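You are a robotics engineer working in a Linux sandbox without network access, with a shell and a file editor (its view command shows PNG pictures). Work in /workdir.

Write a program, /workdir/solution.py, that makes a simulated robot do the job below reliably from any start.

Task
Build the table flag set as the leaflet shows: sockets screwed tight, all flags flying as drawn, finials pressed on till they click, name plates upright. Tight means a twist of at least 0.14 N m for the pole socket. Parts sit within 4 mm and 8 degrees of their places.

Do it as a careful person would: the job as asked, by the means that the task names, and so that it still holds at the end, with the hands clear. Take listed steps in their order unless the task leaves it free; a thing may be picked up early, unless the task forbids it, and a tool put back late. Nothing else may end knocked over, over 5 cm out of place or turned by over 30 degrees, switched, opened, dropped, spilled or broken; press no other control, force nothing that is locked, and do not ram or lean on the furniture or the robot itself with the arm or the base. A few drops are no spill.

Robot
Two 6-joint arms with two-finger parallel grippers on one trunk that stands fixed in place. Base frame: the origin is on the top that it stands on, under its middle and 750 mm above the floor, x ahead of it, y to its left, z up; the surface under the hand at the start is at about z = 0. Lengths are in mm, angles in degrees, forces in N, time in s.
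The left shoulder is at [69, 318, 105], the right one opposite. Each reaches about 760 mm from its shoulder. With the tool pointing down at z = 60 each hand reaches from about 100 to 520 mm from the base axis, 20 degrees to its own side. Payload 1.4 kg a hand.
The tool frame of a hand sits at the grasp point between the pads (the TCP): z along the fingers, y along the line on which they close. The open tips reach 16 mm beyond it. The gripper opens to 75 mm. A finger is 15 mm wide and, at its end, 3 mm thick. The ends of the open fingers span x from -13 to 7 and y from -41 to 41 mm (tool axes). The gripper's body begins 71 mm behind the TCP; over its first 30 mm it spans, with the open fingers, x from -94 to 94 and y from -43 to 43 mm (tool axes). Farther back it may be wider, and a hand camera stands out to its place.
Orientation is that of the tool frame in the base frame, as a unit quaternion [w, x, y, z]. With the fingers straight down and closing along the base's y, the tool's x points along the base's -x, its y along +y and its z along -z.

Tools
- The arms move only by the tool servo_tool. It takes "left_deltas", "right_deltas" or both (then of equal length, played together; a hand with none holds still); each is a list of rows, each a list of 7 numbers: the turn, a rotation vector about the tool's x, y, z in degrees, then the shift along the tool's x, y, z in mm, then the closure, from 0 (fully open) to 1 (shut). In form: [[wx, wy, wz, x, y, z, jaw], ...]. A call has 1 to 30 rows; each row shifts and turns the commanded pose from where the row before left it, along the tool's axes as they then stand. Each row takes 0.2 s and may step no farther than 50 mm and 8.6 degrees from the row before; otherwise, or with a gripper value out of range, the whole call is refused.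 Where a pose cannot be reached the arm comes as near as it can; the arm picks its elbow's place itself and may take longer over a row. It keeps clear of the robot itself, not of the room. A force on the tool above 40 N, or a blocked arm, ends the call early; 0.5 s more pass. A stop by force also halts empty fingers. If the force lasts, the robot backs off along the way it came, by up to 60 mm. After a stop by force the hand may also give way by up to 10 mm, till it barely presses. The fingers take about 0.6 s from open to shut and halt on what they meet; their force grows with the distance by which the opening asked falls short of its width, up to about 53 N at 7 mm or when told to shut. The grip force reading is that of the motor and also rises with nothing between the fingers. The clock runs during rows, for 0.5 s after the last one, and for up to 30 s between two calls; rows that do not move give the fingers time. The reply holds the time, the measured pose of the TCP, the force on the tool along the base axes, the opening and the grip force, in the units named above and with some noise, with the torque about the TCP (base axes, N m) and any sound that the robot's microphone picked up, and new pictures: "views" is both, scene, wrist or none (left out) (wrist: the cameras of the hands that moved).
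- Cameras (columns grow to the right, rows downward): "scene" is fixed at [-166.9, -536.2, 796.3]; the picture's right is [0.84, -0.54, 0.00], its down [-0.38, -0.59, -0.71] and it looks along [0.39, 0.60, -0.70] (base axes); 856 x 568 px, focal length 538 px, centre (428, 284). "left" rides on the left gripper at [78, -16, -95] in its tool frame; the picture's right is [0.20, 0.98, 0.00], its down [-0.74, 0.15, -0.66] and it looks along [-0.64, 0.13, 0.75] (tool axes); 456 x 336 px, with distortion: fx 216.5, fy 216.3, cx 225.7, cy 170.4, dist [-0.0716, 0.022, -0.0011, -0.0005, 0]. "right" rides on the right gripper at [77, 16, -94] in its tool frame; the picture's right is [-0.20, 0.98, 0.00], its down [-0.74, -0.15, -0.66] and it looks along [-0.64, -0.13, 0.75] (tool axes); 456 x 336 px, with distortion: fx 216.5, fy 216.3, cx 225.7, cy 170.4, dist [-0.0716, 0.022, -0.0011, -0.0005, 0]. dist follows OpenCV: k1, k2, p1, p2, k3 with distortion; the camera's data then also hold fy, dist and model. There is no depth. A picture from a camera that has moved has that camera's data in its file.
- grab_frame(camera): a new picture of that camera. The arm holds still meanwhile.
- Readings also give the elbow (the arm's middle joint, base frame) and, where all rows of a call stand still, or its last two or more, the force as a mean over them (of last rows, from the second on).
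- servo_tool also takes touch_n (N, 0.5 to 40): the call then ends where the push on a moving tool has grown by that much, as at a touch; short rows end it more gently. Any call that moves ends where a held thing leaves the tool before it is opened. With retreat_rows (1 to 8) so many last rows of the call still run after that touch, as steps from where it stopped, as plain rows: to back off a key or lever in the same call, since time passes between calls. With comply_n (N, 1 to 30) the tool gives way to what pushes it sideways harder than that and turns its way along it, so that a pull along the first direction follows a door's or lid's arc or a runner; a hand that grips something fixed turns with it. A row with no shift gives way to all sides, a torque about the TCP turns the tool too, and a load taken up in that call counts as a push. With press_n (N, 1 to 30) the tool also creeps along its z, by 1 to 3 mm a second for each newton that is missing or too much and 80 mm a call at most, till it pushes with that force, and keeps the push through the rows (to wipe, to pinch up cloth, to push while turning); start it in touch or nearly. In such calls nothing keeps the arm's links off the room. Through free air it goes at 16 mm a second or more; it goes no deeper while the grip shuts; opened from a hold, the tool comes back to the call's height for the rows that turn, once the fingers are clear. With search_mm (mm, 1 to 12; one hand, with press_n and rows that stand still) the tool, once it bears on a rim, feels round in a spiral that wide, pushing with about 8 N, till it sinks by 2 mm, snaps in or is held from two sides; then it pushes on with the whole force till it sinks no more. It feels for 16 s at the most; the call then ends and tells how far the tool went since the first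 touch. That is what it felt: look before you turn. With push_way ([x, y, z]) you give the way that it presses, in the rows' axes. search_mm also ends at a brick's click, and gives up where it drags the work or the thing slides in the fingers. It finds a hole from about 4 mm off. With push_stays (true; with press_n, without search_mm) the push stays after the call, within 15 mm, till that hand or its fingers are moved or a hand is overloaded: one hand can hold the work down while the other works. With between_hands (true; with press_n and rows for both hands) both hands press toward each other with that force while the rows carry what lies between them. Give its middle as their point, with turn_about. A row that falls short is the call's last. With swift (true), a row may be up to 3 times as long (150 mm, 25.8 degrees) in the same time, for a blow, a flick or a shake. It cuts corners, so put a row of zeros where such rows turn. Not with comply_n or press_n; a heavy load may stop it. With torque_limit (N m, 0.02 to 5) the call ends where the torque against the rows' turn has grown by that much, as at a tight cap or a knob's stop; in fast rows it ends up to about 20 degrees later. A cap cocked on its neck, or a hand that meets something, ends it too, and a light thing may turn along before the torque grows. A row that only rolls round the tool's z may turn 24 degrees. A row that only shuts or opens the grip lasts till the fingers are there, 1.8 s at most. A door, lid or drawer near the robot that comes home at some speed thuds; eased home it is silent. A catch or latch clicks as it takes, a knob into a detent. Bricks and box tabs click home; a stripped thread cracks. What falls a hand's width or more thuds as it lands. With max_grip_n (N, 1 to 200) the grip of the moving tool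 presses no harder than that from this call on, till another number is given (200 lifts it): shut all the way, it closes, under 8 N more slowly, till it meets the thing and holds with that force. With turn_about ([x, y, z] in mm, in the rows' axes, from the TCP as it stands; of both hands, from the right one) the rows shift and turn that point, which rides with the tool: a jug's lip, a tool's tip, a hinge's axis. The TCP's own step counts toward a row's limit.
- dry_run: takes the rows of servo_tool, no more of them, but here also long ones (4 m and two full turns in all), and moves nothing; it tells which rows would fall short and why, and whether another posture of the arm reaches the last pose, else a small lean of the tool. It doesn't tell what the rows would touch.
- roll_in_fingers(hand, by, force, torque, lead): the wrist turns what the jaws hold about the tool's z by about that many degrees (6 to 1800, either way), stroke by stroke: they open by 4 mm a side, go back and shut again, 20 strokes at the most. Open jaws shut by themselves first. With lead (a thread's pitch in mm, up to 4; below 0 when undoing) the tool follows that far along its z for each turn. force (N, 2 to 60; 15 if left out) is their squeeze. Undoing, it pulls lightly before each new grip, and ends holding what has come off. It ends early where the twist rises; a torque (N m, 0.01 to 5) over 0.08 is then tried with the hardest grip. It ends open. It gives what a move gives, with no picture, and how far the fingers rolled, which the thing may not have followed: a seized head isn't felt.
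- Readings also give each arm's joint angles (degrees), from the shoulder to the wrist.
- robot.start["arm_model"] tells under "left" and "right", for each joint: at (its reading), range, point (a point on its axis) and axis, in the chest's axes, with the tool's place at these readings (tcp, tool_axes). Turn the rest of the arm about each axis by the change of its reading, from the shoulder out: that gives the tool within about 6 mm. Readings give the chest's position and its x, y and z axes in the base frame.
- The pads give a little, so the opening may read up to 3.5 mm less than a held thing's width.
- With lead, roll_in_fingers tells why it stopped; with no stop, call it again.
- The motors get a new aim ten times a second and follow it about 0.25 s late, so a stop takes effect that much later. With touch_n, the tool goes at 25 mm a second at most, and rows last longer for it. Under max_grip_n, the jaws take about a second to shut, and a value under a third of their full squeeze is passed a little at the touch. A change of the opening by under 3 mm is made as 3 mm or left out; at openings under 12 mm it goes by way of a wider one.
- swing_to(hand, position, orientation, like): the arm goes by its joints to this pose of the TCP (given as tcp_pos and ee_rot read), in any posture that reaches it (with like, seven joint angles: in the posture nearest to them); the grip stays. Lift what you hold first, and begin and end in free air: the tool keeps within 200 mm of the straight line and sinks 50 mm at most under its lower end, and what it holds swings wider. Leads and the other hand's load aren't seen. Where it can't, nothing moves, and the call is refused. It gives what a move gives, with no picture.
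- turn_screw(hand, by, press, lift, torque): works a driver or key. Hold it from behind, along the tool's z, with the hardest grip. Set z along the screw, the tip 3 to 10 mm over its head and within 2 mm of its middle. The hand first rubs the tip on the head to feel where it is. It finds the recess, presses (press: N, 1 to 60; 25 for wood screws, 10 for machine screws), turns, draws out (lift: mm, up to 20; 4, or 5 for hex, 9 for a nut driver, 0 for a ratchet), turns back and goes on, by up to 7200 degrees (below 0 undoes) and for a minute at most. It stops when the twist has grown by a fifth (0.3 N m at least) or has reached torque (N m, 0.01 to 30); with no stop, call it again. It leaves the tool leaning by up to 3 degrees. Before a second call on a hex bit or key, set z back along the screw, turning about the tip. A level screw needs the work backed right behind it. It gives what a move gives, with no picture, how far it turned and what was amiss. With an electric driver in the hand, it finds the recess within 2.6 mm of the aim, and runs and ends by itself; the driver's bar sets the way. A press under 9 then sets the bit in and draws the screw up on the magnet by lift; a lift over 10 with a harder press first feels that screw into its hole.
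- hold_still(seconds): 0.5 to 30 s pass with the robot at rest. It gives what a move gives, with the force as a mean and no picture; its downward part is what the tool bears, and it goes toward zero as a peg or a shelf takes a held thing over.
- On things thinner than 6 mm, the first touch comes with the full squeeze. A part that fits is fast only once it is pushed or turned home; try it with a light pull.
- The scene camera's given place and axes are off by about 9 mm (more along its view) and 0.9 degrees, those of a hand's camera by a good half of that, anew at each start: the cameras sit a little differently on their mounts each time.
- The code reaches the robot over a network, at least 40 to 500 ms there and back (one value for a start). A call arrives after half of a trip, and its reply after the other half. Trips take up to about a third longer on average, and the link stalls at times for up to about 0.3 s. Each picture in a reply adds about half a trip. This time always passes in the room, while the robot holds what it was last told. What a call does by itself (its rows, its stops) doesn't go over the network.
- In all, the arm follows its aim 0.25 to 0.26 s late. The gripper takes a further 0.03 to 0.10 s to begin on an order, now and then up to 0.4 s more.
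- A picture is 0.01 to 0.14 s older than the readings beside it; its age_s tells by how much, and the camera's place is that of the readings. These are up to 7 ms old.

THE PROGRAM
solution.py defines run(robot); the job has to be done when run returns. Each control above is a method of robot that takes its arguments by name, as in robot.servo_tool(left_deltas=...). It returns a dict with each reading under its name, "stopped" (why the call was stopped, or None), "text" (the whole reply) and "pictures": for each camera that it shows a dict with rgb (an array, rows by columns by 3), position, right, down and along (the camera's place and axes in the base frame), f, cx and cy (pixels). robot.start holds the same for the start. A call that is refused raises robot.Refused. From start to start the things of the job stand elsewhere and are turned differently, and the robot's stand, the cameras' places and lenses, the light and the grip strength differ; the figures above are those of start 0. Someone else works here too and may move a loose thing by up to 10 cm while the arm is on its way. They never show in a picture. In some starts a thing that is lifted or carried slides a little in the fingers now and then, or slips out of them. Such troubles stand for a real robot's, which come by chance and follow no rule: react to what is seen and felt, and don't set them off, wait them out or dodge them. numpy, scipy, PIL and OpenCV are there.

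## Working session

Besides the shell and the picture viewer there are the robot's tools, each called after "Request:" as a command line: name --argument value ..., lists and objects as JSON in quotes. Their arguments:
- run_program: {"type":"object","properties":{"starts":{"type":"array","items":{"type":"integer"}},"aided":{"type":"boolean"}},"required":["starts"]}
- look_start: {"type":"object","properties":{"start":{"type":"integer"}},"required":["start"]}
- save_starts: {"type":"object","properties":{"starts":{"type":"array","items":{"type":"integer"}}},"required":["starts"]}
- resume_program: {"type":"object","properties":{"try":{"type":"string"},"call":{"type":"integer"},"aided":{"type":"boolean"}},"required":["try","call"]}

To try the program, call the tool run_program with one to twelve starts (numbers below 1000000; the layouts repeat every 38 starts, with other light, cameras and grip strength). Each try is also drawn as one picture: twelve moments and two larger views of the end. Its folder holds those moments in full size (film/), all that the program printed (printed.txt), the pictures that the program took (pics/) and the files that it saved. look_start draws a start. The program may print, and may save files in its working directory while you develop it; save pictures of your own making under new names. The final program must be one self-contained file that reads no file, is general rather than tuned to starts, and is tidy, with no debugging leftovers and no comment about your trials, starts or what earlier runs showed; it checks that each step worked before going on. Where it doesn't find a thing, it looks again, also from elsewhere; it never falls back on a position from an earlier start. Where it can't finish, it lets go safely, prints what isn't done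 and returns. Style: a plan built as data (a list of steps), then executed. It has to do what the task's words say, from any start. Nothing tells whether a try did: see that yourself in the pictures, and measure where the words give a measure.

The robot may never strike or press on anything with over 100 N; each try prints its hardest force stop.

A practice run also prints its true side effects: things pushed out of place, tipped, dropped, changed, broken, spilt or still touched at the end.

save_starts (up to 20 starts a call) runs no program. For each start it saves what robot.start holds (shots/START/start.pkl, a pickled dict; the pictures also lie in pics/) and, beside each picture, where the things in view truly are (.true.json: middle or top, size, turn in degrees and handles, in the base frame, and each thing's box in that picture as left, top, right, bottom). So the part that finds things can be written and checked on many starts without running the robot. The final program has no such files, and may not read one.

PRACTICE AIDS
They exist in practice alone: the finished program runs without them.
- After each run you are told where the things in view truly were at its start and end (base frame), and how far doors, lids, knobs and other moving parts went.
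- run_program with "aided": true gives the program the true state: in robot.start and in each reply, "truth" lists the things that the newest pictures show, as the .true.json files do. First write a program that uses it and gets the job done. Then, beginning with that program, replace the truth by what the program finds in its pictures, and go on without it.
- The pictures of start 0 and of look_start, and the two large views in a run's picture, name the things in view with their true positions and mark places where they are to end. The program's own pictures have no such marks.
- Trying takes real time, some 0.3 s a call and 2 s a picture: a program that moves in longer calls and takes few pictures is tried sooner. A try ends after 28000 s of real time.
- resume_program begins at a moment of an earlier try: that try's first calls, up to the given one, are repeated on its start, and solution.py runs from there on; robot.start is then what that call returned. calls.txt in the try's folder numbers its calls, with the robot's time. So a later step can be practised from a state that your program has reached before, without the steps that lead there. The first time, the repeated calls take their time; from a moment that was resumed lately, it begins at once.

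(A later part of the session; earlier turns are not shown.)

```bash
cd /workdir; cat src/m_fitting.py src/s_plan.py src/k_stock.py src/o_poles.py
```

```text
# ---------------------------------------------------------------- bringing a part into its seat

HOVER = 3.0


def seat(cell, place, height):
    return cell.base.pose @ shift(*place, height)


def move_base(cell, to):
    change = twist(untwist(to @ inverse(cell.base.pose)))
    for thing in (cell.base, *cell.mounted.values()):
        thing.pose = change @ thing.pose


def sight_base(cell, views, point):
    """Sets the base, with all that is on it, to where the views show it near a point."""
    base = cell.base
    seen = fit_thing(BASE, shift(*base.pose[:2, 3]) @ turn(Z, heading(base.pose)), views, cell.others(base),
                     (3, 3, 0.8, 0.15, 0.15, 0.6), (6, 4, 3, 2), carry(inverse(base.pose), [point])[0])
    print(f"    base seen {seen.score:.2f} {seen.support:.2f}", carry(seen.pose @ inverse(base.pose), [point])[0] - point, offset(seen.pose, base.pose)[3:])
    if seen.support < 0.35:
        cell.base_lost = True
        raise Trouble("the base has moved")
    if seen.support > 0:
        move_base(cell, seen.pose)


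def find_base(cell):
    known = cell.base.pose
    try:
        locate(cell, cell.base)
    finally:
        found, cell.base.pose = cell.base.pose, known
    move_base(cell, found)
    cell.base_lost = False


def check_seat(cell, kind, k, view=None):
    """Makes sure by sight that a part is in its seat. One that is found elsewhere counts as loose again."""
    part = cell.mounted[kind, k]
    in_base = inverse(cell.base.pose) @ part.pose

    def misplaced(seen):
        rises = carry(seen, kind.corners)[:, Z] - carry(cell.base.pose @ in_base, kind.corners)[:, Z]
        print("    in seat?", kind.name, rises.max(), (inverse(cell.base.pose @ in_base) @ seen)[:3, 3])
        return np.abs(rises).max() > 4.5 or length((inverse(cell.base.pose @ in_base) @ seen)[:2, 3]) > 6

    if view:
        sight_base(cell, [view], part.pose[:3, 3])
        seen = fit_thing(kind, part.pose, [view], cell.others(part), (1, 1, 2, 3, 3, 3), (5, 3, 2))
        print(f"    seat support {seen.support:.2f}")
        if seen.support > 0.6 and not misplaced(seen.pose):
            return
    views, found = locate(cell, part), part.pose
    if length(found[:3, 3] - (cell.base.pose @ in_base)[:3, 3]) < 30:
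        sight_base(cell, views, found[:3, 3])
    part.pose = found if misplaced(found) else cell.base.pose @ in_base
    if misplaced(found):
        del cell.mounted[kind, k]
        raise Trouble(f"the {kind.name} is not in its seat")


def sight_top(top, views, part):
    """Sets the top of a pole to where the views show it under a held part; tells whether they fix its place."""
    start = best_shift(top.kind.drawn, top.pose, [view.without([part]) for view in views], 12)
    fit = fit_outline(top.kind.drawn, start, views, (2, 2, 2, 1, 1, 0.1), part.pieces(), (3, 2, 2))
    print(f"    top seen {fit.support:.2f} n {fit.count}", fit.pose[:3, 3] - top.pose[:3, 3], fit.spread[:3], "from foot", fit.pose[:3, 3] - part.pose[:3, 3])
    if fit.support > 0.5:
        top.pose = pose(top.pose[:3, :3], fit.pose[:3, 3])
    return fit.support > 0.5 and fit.spread[:2].max() < 0.7


def likeliest_spot(misses, capture, sight_line):
    """Where a hole most likely is, from its supposed place, after the part has met its rim at these spots.

    The flatter the camera's line of sight, the less it tells about the distance."""
    steps = np.arange(-8, 8.1, 0.25)
    spots, along = np.dstack(np.meshgrid(steps, steps)), unit(sight_line[:2])
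    stretch = np.clip(1.3 * length(sight_line[:2]) / abs(sight_line[Z]), 1, 2.5)
    belief = (1 + (length(spots - (spots @ along)[..., None] * along * (1 - 1 / stretch)) / 2) ** 2) ** -2.5
    for miss in misses:
        belief *= 1 - 0.92 * np.exp(-length((spots - miss) / capture) ** 4)
    return spots.reshape(-1, 2)[cv2.GaussianBlur(belief, (0, 0), sigmaX=2 * capture[0], sigmaY=2 * capture[1]).argmax()]


def insert(cell, move, target, rim, capture, probe, watched=False):
    """Feels the held part into a hole or onto a pin of the target, whose rim lies that high above the move's goal.

    capture is how far off the part may be along the target's x and y, and probe how far below the rim it is sent.
    Where it is to be watched, and wherever it has missed often, the other hand looks on from the side."""
    arm, part = move.arm, move.arm.held
    at_rim = inverse(target.pose) @ move.goal @ shift(z=rim)

    def tool(height):
        return target.pose @ shift(*aside, height) @ at_rim @ arm.grasp

    def place():
        return (inverse(target.pose) @ part.pose)[:3, 3] - at_rim[:3, 3]

    def line_up(height, tries):
        arm.line_up(tool(height), -UP, 0.45 * min(capture), tries, inverse(arm.grasp)[:3, 3])

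    def take_sight(helped):
        """Looks where the target lies under the part, and gives the line of sight."""
        views = [check_grip(arm)]
        for _ in range(2):
            views += side_views(cell, arm, views) if helped else []
            if len(views) > 1:
                fit_grasp(arm, views)
                arm.taken = arm.grasp
            if target is cell.base:
                sight_base(cell, views, (target.pose @ at_rim)[:3, 3])
            if target is cell.base or sight_top(target, views, part):
                break
        return UP if len(views) > 1 else (inverse(target.pose) @ views[0].camera)[:3, 3] - at_rim[:3, 3]

    def peck():
        """Lowers the part, shaking it a little if it stands on the rim, and tells whether it went in."""
        above = place()
        arm.glide(shift(z=-above[Z] - probe) @ arm.tool, 3)
        first = place()
        if place()[Z] > -0.55 * probe:
            arm.servo(arm.aim + SHAKE)
        print("    peck", aside, "above", above, "reached", first, place(), arm.force)
        misses.append(above[:2])
        return place()[Z] < -0.55 * probe

    aside = np.zeros(2)
    cell.go(arm, arm.postures(tool(HOVER + 14)))
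    if target is cell.base:
        take_sight(False)
    for series in range(4):
        aside, misses = np.zeros(2), []
        line_up(HOVER + 4 * (target is not cell.base), 1)
        sight_line = take_sight(watched or series > 0)
        for _ in range(2 + series if target is cell.base else 1 + series // 2):
            aside = likeliest_spot(misses, np.array(capture), sight_line)
            line_up(HOVER, 4)
            if peck():
                return
            arm.glide(tool(HOVER + 6), 5)
    raise Trouble(f"the {part.kind.name} doesn't find its seat")


def push(arm, force):
    """Bears straight down with a force, shaking the joints so that all of it comes through."""
    aim = arm.read + arm.push_offset(arm.joints, force)
    arm.servo(np.concatenate([np.linspace(arm.aim, aim, int(np.abs(aim - arm.aim).max() / 2) + 4)[1:], aim + 0.6 * SHAKE]))


def lower(arm, height, within, **options):
    """Slides the held part straight down till it rests at about that height."""
    top = arm.tool
    for _ in range(8):
        left = arm.held.pose[2, 3] - height
        print("    lower", left, offset(arm.tool, top), arm.force, arm.reply[arm.name + "_grasp_force"], arm.width)
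        if left < within - 2:
            return
        goal = shift(z=arm.tool[2, 3] - top[2, 3] - min(left + 3, 22)) @ top
        arm.glide(goal, 4, **options)
        if arm.tool[2, 3] - goal[2, 3] > 8:
            break
    if arm.held.pose[2, 3] - height > within:
        raise Trouble(f"the {arm.held.kind.name} sticks on its way down")


# ---------------------------------------------------------------- the plan

@dataclass(eq=False)
class Step:
    """One piece of the job. Stages come in the leaflet's order; within a stage, the order is free."""
    stage: int
    text: str
    action: callable
    place: tuple = ()
    troubles: int = 0


def make_plan():
    places = list(enumerate(("China", "office", "Germany")))
    return [Step(0, "look round", survey),
            Step(1, "find the parts", take_stock),
            *(Step(2, f"screw the {name} socket tight", fit_socket, (k,)) for k, name in places),
            *(Step(3, f"stand the {name} pole in its socket", place_pole, (k,)) for k, name in places),
            *(Step(4, f"fly the {name} flag", fit_flag, (k,)) for k, name in places[::-1]),
            *(Step(5, f"press on the {name} finial", press_finial, (k,)) for k, name in places),
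            *(Step(6, f"stand the {name} plate in its slot", stand_plate, (k,)) for k, name in enumerate(("China", "Germany"))),
            Step(7, "check that all flags still fly as drawn", check_flags)]


MOST_TROUBLES = 6


def attempt(robot, text, action, *arguments):
    """Does something, and tells whether it worked."""
    try:
        action(*arguments)
        return True
    except (Trouble, robot.Refused, ArithmeticError, LookupError, ValueError) as trouble:
        print(f"{text}: {trouble}")
        return False


def back_off(cell, arm):
    """Takes a hand out of its work, the way it came, and sees what it still holds."""
    tight = cell.space(arm).clearance(arm.joints)[0] < 8
    if arm.held is not None and gripping(arm):
        if tight:
            arm.glide(shift(z=np.clip(arm.arrived[2, 3] - arm.tool[2, 3], 12, 100)) @ arm.tool, 4)
    elif tight:
        if arm.held is None and arm.opening == 0 and arm.width > 3:
            let_go(arm)
        withdraw(arm, 30)
    if arm.held is not None:
        check_grip(arm)


def recover(cell, afresh):
    """Gets ready for another try after trouble; to begin afresh, the hands put down what they hold."""
    cell.busy = None
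    for arm in cell.arms:
        attempt(cell.robot, "back off", back_off, cell, arm)
    if cell.base_lost:
        attempt(cell.robot, "find the base", find_base, cell)
    for arm in cell.arms:
        if arm.held is not None and afresh(arm.held):
            attempt(cell.robot, "put the part down", put_away, cell, arm)


def carry_out(cell, steps):
    """Works through the steps, and leaves in the list those that couldn't be done."""
    while steps and steps[0].troubles < MOST_TROUBLES:
        step = steps[0]
        cell.troubles = step.troubles
        if attempt(cell.robot, step.text, step.action, cell, *step.place):
            steps.remove(step)
            continue
        step.troubles += 1
        recover(cell, lambda part: step.troubles % 2 == 0 and len(part.kind.rests) > 1)
        if not any(arm.held for arm in cell.arms):
            steps.sort(key=lambda waiting: (waiting.stage, waiting.troubles))


def clear_hands(cell):
    recover(cell, lambda part: True)
    for arm in cell.arms:
        attempt(cell.robot, "park", cell.park, arm)


def run(robot):
    cell, steps = Cell(robot), make_plan()
    carry_out(cell, steps)
    clear_hands(cell)
    print("not done: " + "; ".join(step.text for step in steps) if steps else "the flag set is built")


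# ---------------------------------------------------------------- taking stock

TABLE = np.array([(0, -750), (580, 750)])
SURE = 0.5  # the score from which a thing counts as found


def look_again(cell, point, views, distance=230):
    """One more view of a point, from a side that the given views don't have, if a camera can get there."""
    try:
        cell.views.append(cell.look_at(point, distance, apart_from=views))
        return cell.views[-1:]
    except Trouble as trouble:
        print(trouble)
        return []


def find_for_sure(cell, kind, count, low, high):
    """So many things of a kind. Where they don't show clearly, the hands look closer, and then all over the area."""
    spots = [np.array([x, y, 10]) for x in np.linspace(low[0], high[0], 4)[1:-1] for y in np.arange(low[1] + 80, high[1], 160)]
    checked, extra = [], []
    for _ in range(len(spots) + 2 * count + 2):
        found = search(kind, cell.views, low, high, cell.others(), count)
        doubtful = [thing.middle() for thing in found if thing.score < SURE]
        if len(found) == count and not doubtful:
            return found
        fresh = [spot for spot in doubtful if sum(length(spot - old) < 40 for old in checked) < 2] or spots
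        if not fresh:
            break
        checked.append(fresh.pop(0))
        extra += look_again(cell, checked[-1], extra[-1:])
    if len(found) < count or found[-1].score < 0.25:
        raise Trouble(f"not every {kind.name} is to be seen")
    return found


def furnish_boards(cell, boards):
    """Tells the two boards apart by what stands on them, and adds them with their poles and plates."""
    def dressed(board, half_turn, kind, loads, places):
        stand = Thing(kind, board.pose @ turn(Z, half_turn), board.score)
        starts = [stand.pose @ shift(x, y, BOARD_TOP) for x, y in places]
        return [stand] + [fit_thing(load, start, best_views(cell.views, carry(start, [load.middle])[0], 40, 7), [stand], (2,) * 6, (5, 3, 2))
                          for load, start in zip(loads, starts)]

    for kind, loads, places in ((FLAG_BOARD, PLATES, RACKS), (POLE_BOARD, (POLE,) * 3, HOLDERS)):
        board, things = max(((board, dressed(board, half_turn, kind, loads, places)) for board in boards for half_turn in (0, 180)),
                            key=lambda choice: sum(thing.score for thing in choice[1]))
        boards.remove(board)
        cell.things += things


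def survey(cell):
    """Calibrates the arms, and finds what stands round the work."""
    points = cell.calibrate()
    cell.things += [*find_leaflet(points), *find_tray(cell.views)]


def take_stock(cell):
    cell.things = [MAST, *FEET, UNSEEN, *cell.all(LEAFLET, TRAY)]
    cell.things += find_for_sure(cell, BASE, 1, *TABLE)
    flags = []
    for _ in FLAGS:
        rest = [kind for kind in FLAGS if kind not in [flag.kind for flag in flags]]
        flags += sorted((flag for kind in rest for flag in search(kind, cell.views, *TABLE, cell.others() + flags)), key=lambda flag: flag.score)[-1:]
    cell.things += flags
    furnish_boards(cell, find_for_sure(cell, BOARD, 2, *TABLE))
    cell.change_frame(levelling(cell.all(BASE, POLE_BOARD, FLAG_BOARD)), cell.others(MAST, *FEET))
    cell.things.remove(UNSEEN)
    cell.bare = bare_table(cell.views)
    middle = cell.all(POLE_BOARD)[0].pose[:2, 3]
    for kind in (SOCKET, FINIAL):
        cell.things += find_for_sure(cell, kind, 3, middle - 250, middle + 250)
    for kind in FLAGS:
        if not any(flag.score > 0.7 * SURE for flag in cell.all(kind)):
            cell.things = cell.others(*cell.all(kind))
            middle = cell.all(FLAG_BOARD)[0].pose[:2, 3]
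            cell.things += find_for_sure(cell, kind, 1, middle - 300, middle + 300)
    cell.views = []


# ---------------------------------------------------------------- poles

POLE_GRIPS = Grips(POLE, 7.7, 24, 30, lambda x, height, tilt, depth: ((height - 60) / 45) ** 2 + ((abs(tilt) - 55) / 40) ** 2 + ((depth - 5) / 7) ** 2,
                   [0], (48, 56, 64, 100, 120, 140), ROUND, np.arange(-130, 131, 10), (2, 6, 10))
POLE_SEATED = 36.0
COLLAR_TOP, POLE_TOP = POLE_SEATED + 83, POLE_SEATED + 158


def pole_errand(cell, pole, k):
    def move(arm, grips, grasps, costs):
        return cheapest_move(cell, arm, pole, grips, grasps, costs, all_round(seat(cell, STUDS[k], POLE_SEATED)), 0, 40)

    return Errand(pole, (POLE_GRIPS,), 40, move)


def place_pole(cell, k):
    if (POLE, k) in cell.mounted:
        return check_seat(cell, POLE, k)
    move = fetch(cell, POLE, pole_errand, k)
    arm, pole = move.arm, move.arm.held
    insert(cell, move, cell.base, SOCKET_SEATED + 38 - POLE_SEATED, (1.3, 1.3), 10)
    lower(arm, POLE_SEATED, 4)
    let_go(arm)
    pole.pose, cell.mounted[POLE, k] = seat(cell, STUDS[k], POLE_SEATED), pole
    withdraw(arm)
    check_seat(cell, POLE, k, arm.look())
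```

```bash
cd /workdir; cat src/f_arm.py src/g_planning.py src/j_moves.py
```

```text
# ---------------------------------------------------------------- the arms

STIFFNESS = np.radians([80, 80, 80, 10, 10, 10])  # N m per degree
SHAKE = np.outer((1.5, -1.1, 0.7, -0.3, 0), (0.35, 0.65, -0.45, -0.5, -0.55, 0.45))
ROW_MM, ROW_DEGREES = 48.0, 8.3


def friction(q):
    """Degrees that each joint trails its aim."""
    return np.array([0.25, 0.27, 0.1, 0.48, 0.48, 0.43]) + (0, 0.09, 0.13, 0.02, 0.03, 0) * np.abs(weight_torques(q)) / STIFFNESS


def eased(count):
    """Shares of a way, from its first step to its end, that begin and end gently."""
    steps = np.minimum(1, np.minimum(np.arange(count) + 0.8, np.arange(count)[::-1] * 0.8 + 0.3) / 2.2)
    return np.cumsum(steps) / steps.sum()


class Arm:
    """One arm. It is told true poses; it turns them into what the motors must read, and leads their friction."""

    def __init__(self, robot, name):
        self.robot, self.name, self.side = robot, name, SIDES[name]
        self.stated_root = shift(60, 300 * self.side)
        self.build = Build(self.side, np.eye(4))
        self.gains = np.ones(3)
        self.held, self.grips, self.grasp, self.taken = None, None, None, None
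        self.opening = OPENING
        self.way, self.bias = np.zeros(6), np.zeros(6)
        self.aim_known, self.heard = False, ""
        self.take_readings(robot.start)
        self.aim, self.arrived = self.read, self.tool

    def take_readings(self, reply):
        self.reply = reply
        angles, mirror = reply[f"{self.name}_joint angles"], -self.side
        read = np.array([mirror * angles[0], angles[1], angles[3], angles[4], mirror * (angles[5] - 90), mirror * angles[6]])
        frames = links(self.stated_root, read)
        rates = np.radians(1000 * np.array([joint_torques(frames, frames[6, :3, 3], way) for way in np.eye(3)]))
        miss = reply[f"{self.name}_tcp_pos"] - frames[6, :3, 3]
        self.read = read + rates.T @ np.linalg.solve(rates @ rates.T + 12 * np.eye(3), miss)
        self.heard += reply.get("heard") or ""
        if self.held is not None:
            self.held.pose = self.tool @ inverse(self.grasp)
        self.width, self.force = reply[f"{self.name}_gripper_width"], np.array(reply[f"{self.name}_wrist_force"])

    @property
    def joints(self):
        return self.build.true_joints(self.read, self.way)

    @property
    def tool(self):
        return self.frames(self.joints)[6]

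    def frames(self, q):
        return links(self.build.root, q, self.build.tool)

    def solve(self, tool):
        return solve_joints(self.build.root, tool, self.build.tool)

    def leeway(self, q):
        """Degrees left to the nearest joint limit; far below 0 where there is no posture."""
        read = q - self.build.zero
        return np.nan_to_num(np.minimum(read - JOINT_LOW, JOINT_HIGH - read).min(-1), nan=-99)

    def rows(self, aims):
        """Servo rows that take the commanded pose through these joint aims."""
        rows, jaw = [], float(np.clip(1 - self.opening / OPENING, 0, 1))
        for aim in np.clip(aims, JOINT_LOW + 0.3, JOINT_HIGH - 0.3):
            for count in itertools.count(1):
                tools = links(self.stated_root, np.linspace(self.aim, aim, count + 1))[:, 6]
                steps = untwist(inverse(tools[:-1]) @ tools[1:])
                if length(steps[:, :3]).max() < ROW_MM and length(steps[:, 3:]).max() < ROW_DEGREES:
                    break
            rows += [[*map(float, step[3:]), *map(float, step[:3]), jaw] for step in steps]
            self.aim = aim
        return rows

    def drive(self, aims, **options):
        """Sends the joints through these aims, and tells why they were stopped, if they were."""
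        rows = self.rows(aims)
        for first in range(0, len(rows), 30):
            self.take_readings(self.robot.servo_tool(**{f"{self.name}_deltas": rows[first:first + 30]}, **options))
            if self.reply["stopped"]:
                self.aim, self.aim_known = self.read, False
                return self.reply["stopped"]
        return None

    def servo(self, aims, **options):
        if self.drive(aims, **options):
            raise Trouble(f"the {self.name} arm was stopped: {self.reply['stopped']}")

    def renew_aim(self):
        """Sets the commanded pose afresh, so that it is known again. Only for use in free air."""
        aim = np.clip(self.read, JOINT_LOW + 1, JOINT_HIGH - 1)
        tool, mirror = links(self.stated_root, aim)[6], -self.side
        like = [mirror * aim[0], aim[1], 0, aim[2], aim[3], mirror * aim[4] + 90, mirror * aim[5]]
        reply = self.robot.swing_to(hand=self.name, position=tool[:3, 3].tolist(), like=[float(a) for a in like],
                                    orientation=np.roll(Rotation.from_matrix(tool[:3, :3]).as_quat(), 1).tolist())
        self.aim, self.aim_known = aim, True
        self.take_readings(reply)

    def aims_for(self, path):
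        """Aims that take the joints through true angles in spite of their friction, and the way that each then went last."""
        last, way, aims = self.joints, self.way, []
        lead = np.clip(self.aim - self.read, -friction(last) - 0.4, friction(last) + 0.4)
        for q, usual in zip(path, friction(path)):
            most = np.maximum(usual, np.abs(lead) - 0.03 * np.abs(q - last))
            lead = np.clip(lead + 2 * (q - last), np.where(lead < 0, -most, -usual), np.where(lead > 0, most, usual))
            way, last = np.clip(way + (q - last) / 0.15, -1, 1), q
            aims.append(self.build.read_joints(q, way) + lead)
        return np.array(aims), way

    def follow(self, path, **options):
        """Moves through true joint angles, a row for each."""
        aims, self.way = self.aims_for(np.array(path))
        self.servo(aims, **options)

    def travel(self, stops):
        """Moves in straight lines of the joints through the given postures."""
        path, last = [], self.joints
        for stop in stops:
            tools = self.frames(np.linspace(last, stop, 8))[:, 6]
            steps = untwist(inverse(tools[:-1]) @ tools[1:])
            rows = max(7 * length(steps[:, :3]).max() / 44, 7 * length(steps[:, 3:]).max() / 7.6, np.abs(stop - last).max() / 7)
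            path += list(last + (stop - last) * eased(int(rows) + 4)[:, None])
            last = stop
        self.follow(path)
        self.bias, self.arrived = np.zeros(6), self.tool
        if np.abs(self.aim - self.read).max() > 3:
            self.aim, self.aim_known = self.read, False

    def postures(self, tools):
        path = self.solve(tools)
        if self.leeway(path).min() < -1.5:
            raise Trouble(f"the {self.name} arm can't reach that far")
        return path

    def glide(self, goal, step=10.0, **options):
        """Moves the tool in a straight line, by at most step mm a row."""
        way = offset(goal, self.tool)
        count = int(max(length(way[:3]), 2.5 * length(way[3:])) / step + 2.5)
        self.follow(self.postures(nudge(self.tool, way * eased(count)[:, None])), **options)

    def settle(self, posture):
        """Shakes the joints loose from their friction round a posture."""
        self.servo(self.build.read_joints(posture, 0) + SHAKE)
        self.way = np.zeros(6)

    def line_up(self, goal, way, within, tries=3, point=(0, 0, 0)):
        """Comes up to a pose along a way, after shaking the joints loose, till a point of the tool is near enough to its line."""
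        path = self.postures(pose(position=np.outer(np.linspace(-9, 0, 5), way)) @ goal)
        going = np.clip((path[-1] - path[0]) / 0.7, -1, 1)
        wanted = self.build.read_joints(path, going)
        for gain in (0.7, 0.5, 0.4, 0.4)[:tries]:
            self.servo(np.concatenate([wanted[0] + SHAKE, wanted[1:] + friction(path[-1]) * going]) + self.bias)
            self.way, self.bias = going, np.clip(self.bias + gain * (wanted[-1] - self.read), -1.5, 1.5)
            miss = carry(self.tool, [point])[0] - carry(goal, [point])[0]
            if length(miss - 0.6 * (miss @ way) * way) < within:
                break
        print("      line up", gain, miss, self.bias)

    def push_offset(self, q, force):
        """What to add to the joint aims for the fingertips to push straight down with a force."""
        frames = self.frames(q)
        return joint_torques(frames, carry(frames[..., 6, :, :], [(0, 0, 9)])[..., 0, :], -force * UP) / STIFFNESS

    def set_opening(self, opening, **options):
        self.opening = opening
        self.servo([self.aim] * 2, **options)

    def look(self):
        """A new picture from this hand, at rest."""
        self.servo([self.aim], views="wrist")
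        pictures = self.reply.get("pictures") or {}
        if self.name not in pictures:
            pictures = self.robot.grab_frame(camera=self.name)["pictures"]
        view = View(pictures[self.name])
        view.side, view.read, view.way, view.width = self.side, self.read, self.way, self.width
        return self.place_view(view)

    def place_view(self, view):
        tool = self.frames(self.build.true_joints(view.read, view.way))[6]
        view.place(tool, tool @ self.build.camera, self.gains)
        return view

    def body(self, q):
        """The balls of the arm's links, without the gripper."""
        frames = self.frames(q)
        return np.concatenate([moved_balls(frames[..., k, :, :], balls) for k, balls in enumerate(LINK_BALLS)], -2)

    def hand(self, width, load=True):
        """The balls of the gripper and of what it holds, in tool axes."""
        balls = gripper_balls(self.side, width)
        if load and self.held is not None:
            balls = np.concatenate([balls, moved_balls(inverse(self.grasp), self.held.kind.balls)])
        return balls


# ---------------------------------------------------------------- keeping clear

FAR = 30.0  # clearances beyond this all count the same
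TRAVEL_MARGIN = 14.0
JOINT_WEIGHTS = np.array([1.3, 1.3, 1.1, 1, 1, 0.9])


def gap_to_things(balls, things):
    """For each set of balls (..., n, 4), the least gap to the table and the things."""
    flat = balls.reshape(-1, 4)
    gaps = np.minimum(flat[:, 2] - flat[:, 3], FAR)
    lows, highs = (flat[:, :3] - flat[:, 3:] - FAR).T.copy(), (flat[:, :3] + flat[:, 3:] + FAR).T.copy()
    low_all, high_all = lows.min(1), highs.max(1)
    for thing in things:
        low, high = thing.bounds()
        if (low < high_all).all() and (high > low_all).all():
            near = np.flatnonzero(np.all([(lows[k] < high[k]) & (highs[k] > low[k]) for k in range(3)], 0))
            if len(near):
                gaps[near] = np.minimum(gaps[near], thing.distance(flat[near, :3]) - flat[near, 3])
    return gaps.reshape(balls.shape[:-1]).min(-1)


def gap_between(some, others):
    apart = length(some[..., :, None, :3] - others[..., None, :, :3]) - some[..., :, None, 3] - others[..., None, :, 3]
    return apart.min((-1, -2))


class Space:
    """The room that one arm has: things stand in it, and the other arm keeps still in the given posture."""

    def __init__(self, arm, things, other, other_joints, hand):
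        self.arm, self.things, self.hand = arm, things, hand
        rough = other.hand(other.width)[2 * len(FINGER_BALLS) - 1:]
        self.other = np.concatenate([other.body(other_joints), moved_balls(other.frames(other_joints)[6], np.concatenate([rough, FINGER_HULL]))])

    def clearance(self, q):
        q = np.atleast_2d(q)
        if len(q) > 400:
            return np.concatenate([self.clearance(part) for part in np.array_split(q, len(q) // 300 + 1)])
        tool, body = self.arm.frames(q)[:, 6], self.arm.body(q)
        hand = moved_balls(tool, self.hand)
        gaps = gap_to_things(np.concatenate([hand, body[:, 4:]], 1), self.things)
        rough = np.concatenate([hand[:, 2 * len(FINGER_BALLS)::2], hand[:, 2 * len(FINGER_BALLS) + len(HAND_BALLS)][:, None],
                                moved_balls(tool, FINGER_HULL)], 1)
        gaps = np.minimum(gaps, gap_between(rough, body[:, :12]) - 4)
        return np.minimum(gaps, gap_between(np.concatenate([rough, body[:, 6:]], 1), self.other) - 10)

    def route(self, start, goal):
        """Postures through which the arm gets from start to goal in straight lines of its joints, or None."""
        ends = np.array([start, goal])
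        end_tools, end_gaps = self.arm.frames(ends)[:, 6], self.clearance(ends)

        def slack(q):
            tools = self.arm.frames(q)[:, 6]
            away = length(tools[:, None, :3, 3] - end_tools[:, :3, 3]) + 50 * length(tools[:, None, :3, Z] - end_tools[:, :3, Z])
            return self.clearance(q) - np.minimum(TRAVEL_MARGIN, (end_gaps - 1.5 + 0.12 * away).min(1))

        def open_way(a, b):
            return slack(np.linspace(a, b, int(np.abs(a - b).max() / 1.6) + 3)).min() >= 0

        if open_way(start, goal):
            return [goal]
        rng = np.random.default_rng(0)
        for count in (60, 220):
            rises = [nudge(tool, np.r_[back * -tool[:3, Z] + up * UP, 0, 0, 0]) for tool in end_tools
                     for back, up in ((0, 35), (0, 80), (0, 140), (40, 0), (90, 0), (40, 60), (90, 120))]
            share = rng.choice([0, 1, 0.5, 0.25, 0.75], (count, 1))
            strewn = start + share * (goal - start) + rng.normal(size=(count, 6)) * rng.choice([6, 14, 28], (count, 1)) - (0, 12, 0, 6, 0, 0)
            stops = np.concatenate([np.nan_to_num(self.arm.solve(np.array(rises)), nan=999), strewn])
            stops = stops[length(stops) < 900]
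            stops = np.clip(stops, JOINT_LOW + self.arm.build.zero + 3, JOINT_HIGH + self.arm.build.zero - 3)
            stops = np.concatenate([ends, stops[slack(stops) >= 1]])
            costs, checked = length((stops[:, None] - stops) * JOINT_WEIGHTS) + 25, set()
            costs[0, 1] = costs[1, 0] = 0
            for _ in range(count):
                previous = csgraph.dijkstra(costs, indices=0, return_predecessors=True)[1]
                if previous[1] < 0:
                    break
                chain = [1]
                while chain[-1]:
                    chain.append(previous[chain[-1]])
                for a, b in zip(chain, chain[1:]):
                    if (a, b) not in checked and not open_way(stops[a], stops[b]):
                        costs[a, b] = costs[b, a] = 0
                        break
                    checked.add((a, b))
                else:
                    return list(stops[chain[-2::-1]])
        return None


# ---------------------------------------------------------------- choosing how to hold and move a part

APPROACH = 40.0  # the straight last stretch to a grip, along the fingers
NEEDED = 4.0  # the least room for the hand at its work; the fingertips may come nearer


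class Grips:
    """The ways to hold a kind of part: the tool's poses in the part's frame, and what each costs.

    In the given frame, the pads meet the part at (x, 0, height), depth beyond the TCP, and the tool leans by tilt
    from z toward a heading. The fingers are sent press farther, till they touch what the part lies on; a part that
    rolls may turn round its z as they shut."""

    def __init__(self, kind, width, opening, force, cost, xs, heights, headings, tilts, depths, frame=np.eye(4), press=0.0, rolls=False):
        self.kind, self.width, self.opening, self.force, self.press, self.rolls = kind, width, opening, force, press, rolls
        x, height, tilt, depth = grid(xs, heights, tilts, depths)
        self.tools, self.costs, free = np.zeros((0, 4, 4)), np.zeros(0), None
        for towards in headings:
            tools = frame @ shift(x, 0, height) @ turn(Z, towards) @ turn(Y, 180 - tilt) @ shift(0.3 * (TIP - depth), 0, -depth)
            if free is None or abs(kind.size[X] - kind.size[Y]) > 1:
                free = self.fitting(tools)
            self.tools = np.concatenate([self.tools, tools[free]])
            self.costs = np.concatenate([self.costs, (cost(x, height, tilt, depth) + np.zeros(len(x)))[free]])

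    def fitting(self, tools):
        """At which of the tool poses nothing but the pads meets the part."""
        part, free = Thing(self.kind, np.eye(4)), np.ones(len(tools), bool)
        for gap, back in ((self.width, 0), (self.opening, 0), (self.opening, 12), (self.opening, 30)):
            balls = moved_balls(tools[free] @ shift(z=-back), gripper_balls(1, gap))
            room = part.distance(balls[..., :3].reshape(-1, 3)).reshape(balls.shape[:2]) - balls[..., 3]
            free[free] = (room.min(1) > -0.45) & (room[:, 2 * len(FINGER_BALLS):].min(1) > 5)
        return free


@dataclass
class Move:
    cost: float
    arm: Arm
    grips: Grips
    grasp: np.ndarray
    goal: np.ndarray
    resting: np.ndarray = None  # how the thing will lie, if the goal is only a stop on the table


def work_hand(arm, grips):
    """The gripper's balls as it opens for a grip, shrunk toward the tips by what these may come nearer."""
    balls = arm.hand(grips.opening, load=False)
    balls[:, 3] -= np.interp(balls[:, 2], (-30, 5), (0, NEEDED - 0.3))
    return balls


def reach_costs(arm, tools, rise):
    """What it costs to come near the joints' limits at these tool poses, on the way in and above them."""
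    postures = arm.solve(np.array([tools, tools @ shift(z=-APPROACH), shift(z=rise) @ tools]))
    leeway, elbow = arm.leeway(postures).min(0), np.nan_to_num(postures[..., 2]).min(0)
    return np.where((leeway > 2.5) & (elbow > 37), 2 * ramp(leeway, 16, 2) ** 2 + 5 * ramp(elbow, 70, 37) ** 2, np.inf)


def push_costs(arm, tools, force):
    """What it costs in the wrist's strain to push down with a force at these tool poses."""
    postures = np.nan_to_num(arm.solve(tools))
    strain = arm.push_offset(postures, force)
    return np.where(arm.leeway(postures + strain) > 0, (np.abs(strain).max(-1) / 20) ** 2, np.inf)


def room_costs(space, tools, rise):
    """What it costs to come near the things round about at these tool poses, on the way in and above them."""
    costs = np.zeros(len(tools))
    for T in (tools, tools @ shift(z=-APPROACH / 2), tools @ shift(z=-APPROACH), shift(z=rise / 2) @ tools, shift(z=rise) @ tools):
        alive = np.flatnonzero(np.isfinite(costs))
        if len(alive):
            room = space.clearance(np.nan_to_num(space.arm.solve(T[alive])))
            costs[alive] = np.maximum(costs[alive], np.where(room > 1.5, 3 * ramp(room, 16, NEEDED) ** 2 + 6 * ramp(room, NEEDED, 1.5), np.inf))
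    return costs


def above_table(tools, hand):
    return (tools[:, 2, :3] @ hand[:, :3].T + tools[:, 2, 3:] - hand[:, 3]).min(1) > NEEDED - 1


def cheap_first(items, costs, most):
    order = np.argsort(costs)[:min(most, np.isfinite(costs).sum())]
    return items[order], costs[order]


def pick_options(cell, arm, thing, grips, rise, skip=()):
    """The grips, cheapest first, by which an arm can take a thing and lift it by rise, with their costs."""
    sunk = -gap_to_things(moved_balls(thing.pose, np.pad(thing.kind.corners, ((0, 0), (0, 1)))), cell.all(POLE_BOARD, FLAG_BOARD))
    tools, hand = shift(z=np.clip(sunk, 0, 3)) @ thing.pose @ grips.tools, work_hand(arm, grips)
    alive = np.flatnonzero((np.abs(tools[:, 2, Y]) < 0.55) & (tools[:, 2, Z] < 0.2) & above_table(tools, hand))
    costs = grips.costs[alive] + reach_costs(arm, tools[alive], rise) + 8 * tools[alive, 2, Y] ** 2
    alive, costs = cheap_first(alive, costs, 900)
    alive, costs = cheap_first(alive, costs + room_costs(cell.space(arm, hand, [thing, *skip]), tools[alive], rise), 400)
    return grips.tools[alive], costs


def cheapest_move(cell, arm, thing, grips, grasps, costs, goals, goal_costs, rise, skip=(), force=0):
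    """The best pair of one of the grasps and one of the goals, where the thing comes down from rise above it."""
    if not len(grasps) or not len(goals):
        return None
    goal, grasp = grid(np.arange(len(goals)), np.arange(len(grasps)))
    totals = costs[grasp] + (goal_costs + np.zeros(len(goals)))[goal]
    order, space, best = np.argsort(totals, kind="stable"), cell.space(arm, work_hand(arm, grips), [thing, *skip]), None
    for pairs in np.array_split(order, len(order) // 3000 + 1):
        if best is not None and totals[pairs[0]] > best.cost - 0.3:
            break
        pairs = pairs[above_table(goals[goal[pairs]] @ grasps[grasp[pairs]], space.hand)]
        tools = goals[goal[pairs]] @ grasps[grasp[pairs]]
        pairs, sums = cheap_first(pairs, totals[pairs] + reach_costs(arm, tools, rise) + (push_costs(arm, tools, force) if force else 0), 600)
        for first in range(0, len(pairs), 100):
            if best is not None and sums[first] > best.cost - 0.3:
                break
            batch = pairs[first:first + 100]
            full = sums[first:first + 100] + room_costs(space, goals[goal[batch]] @ grasps[grasp[batch]], rise)
            if full.min() < (np.inf if best is None else best.cost):
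                best = Move(full.min(), arm, grips, grasps[grasp[batch[full.argmin()]]], goals[goal[batch[full.argmin()]]])
    return best


def cheapest(moves):
    return min((move for move in moves if move is not None), key=lambda move: move.cost, default=None)


def all_round(at, step=15):
    """A pose, turned to every heading about its own z."""
    return at @ turn(Z, np.arange(0, 360, step))


def squared_up(T):
    """The pose of a round part, turned about its own z till its y is level and its x points down."""
    return T @ turn(Z, np.degrees(np.arctan2(-T[2, Y], -T[2, X])))
```

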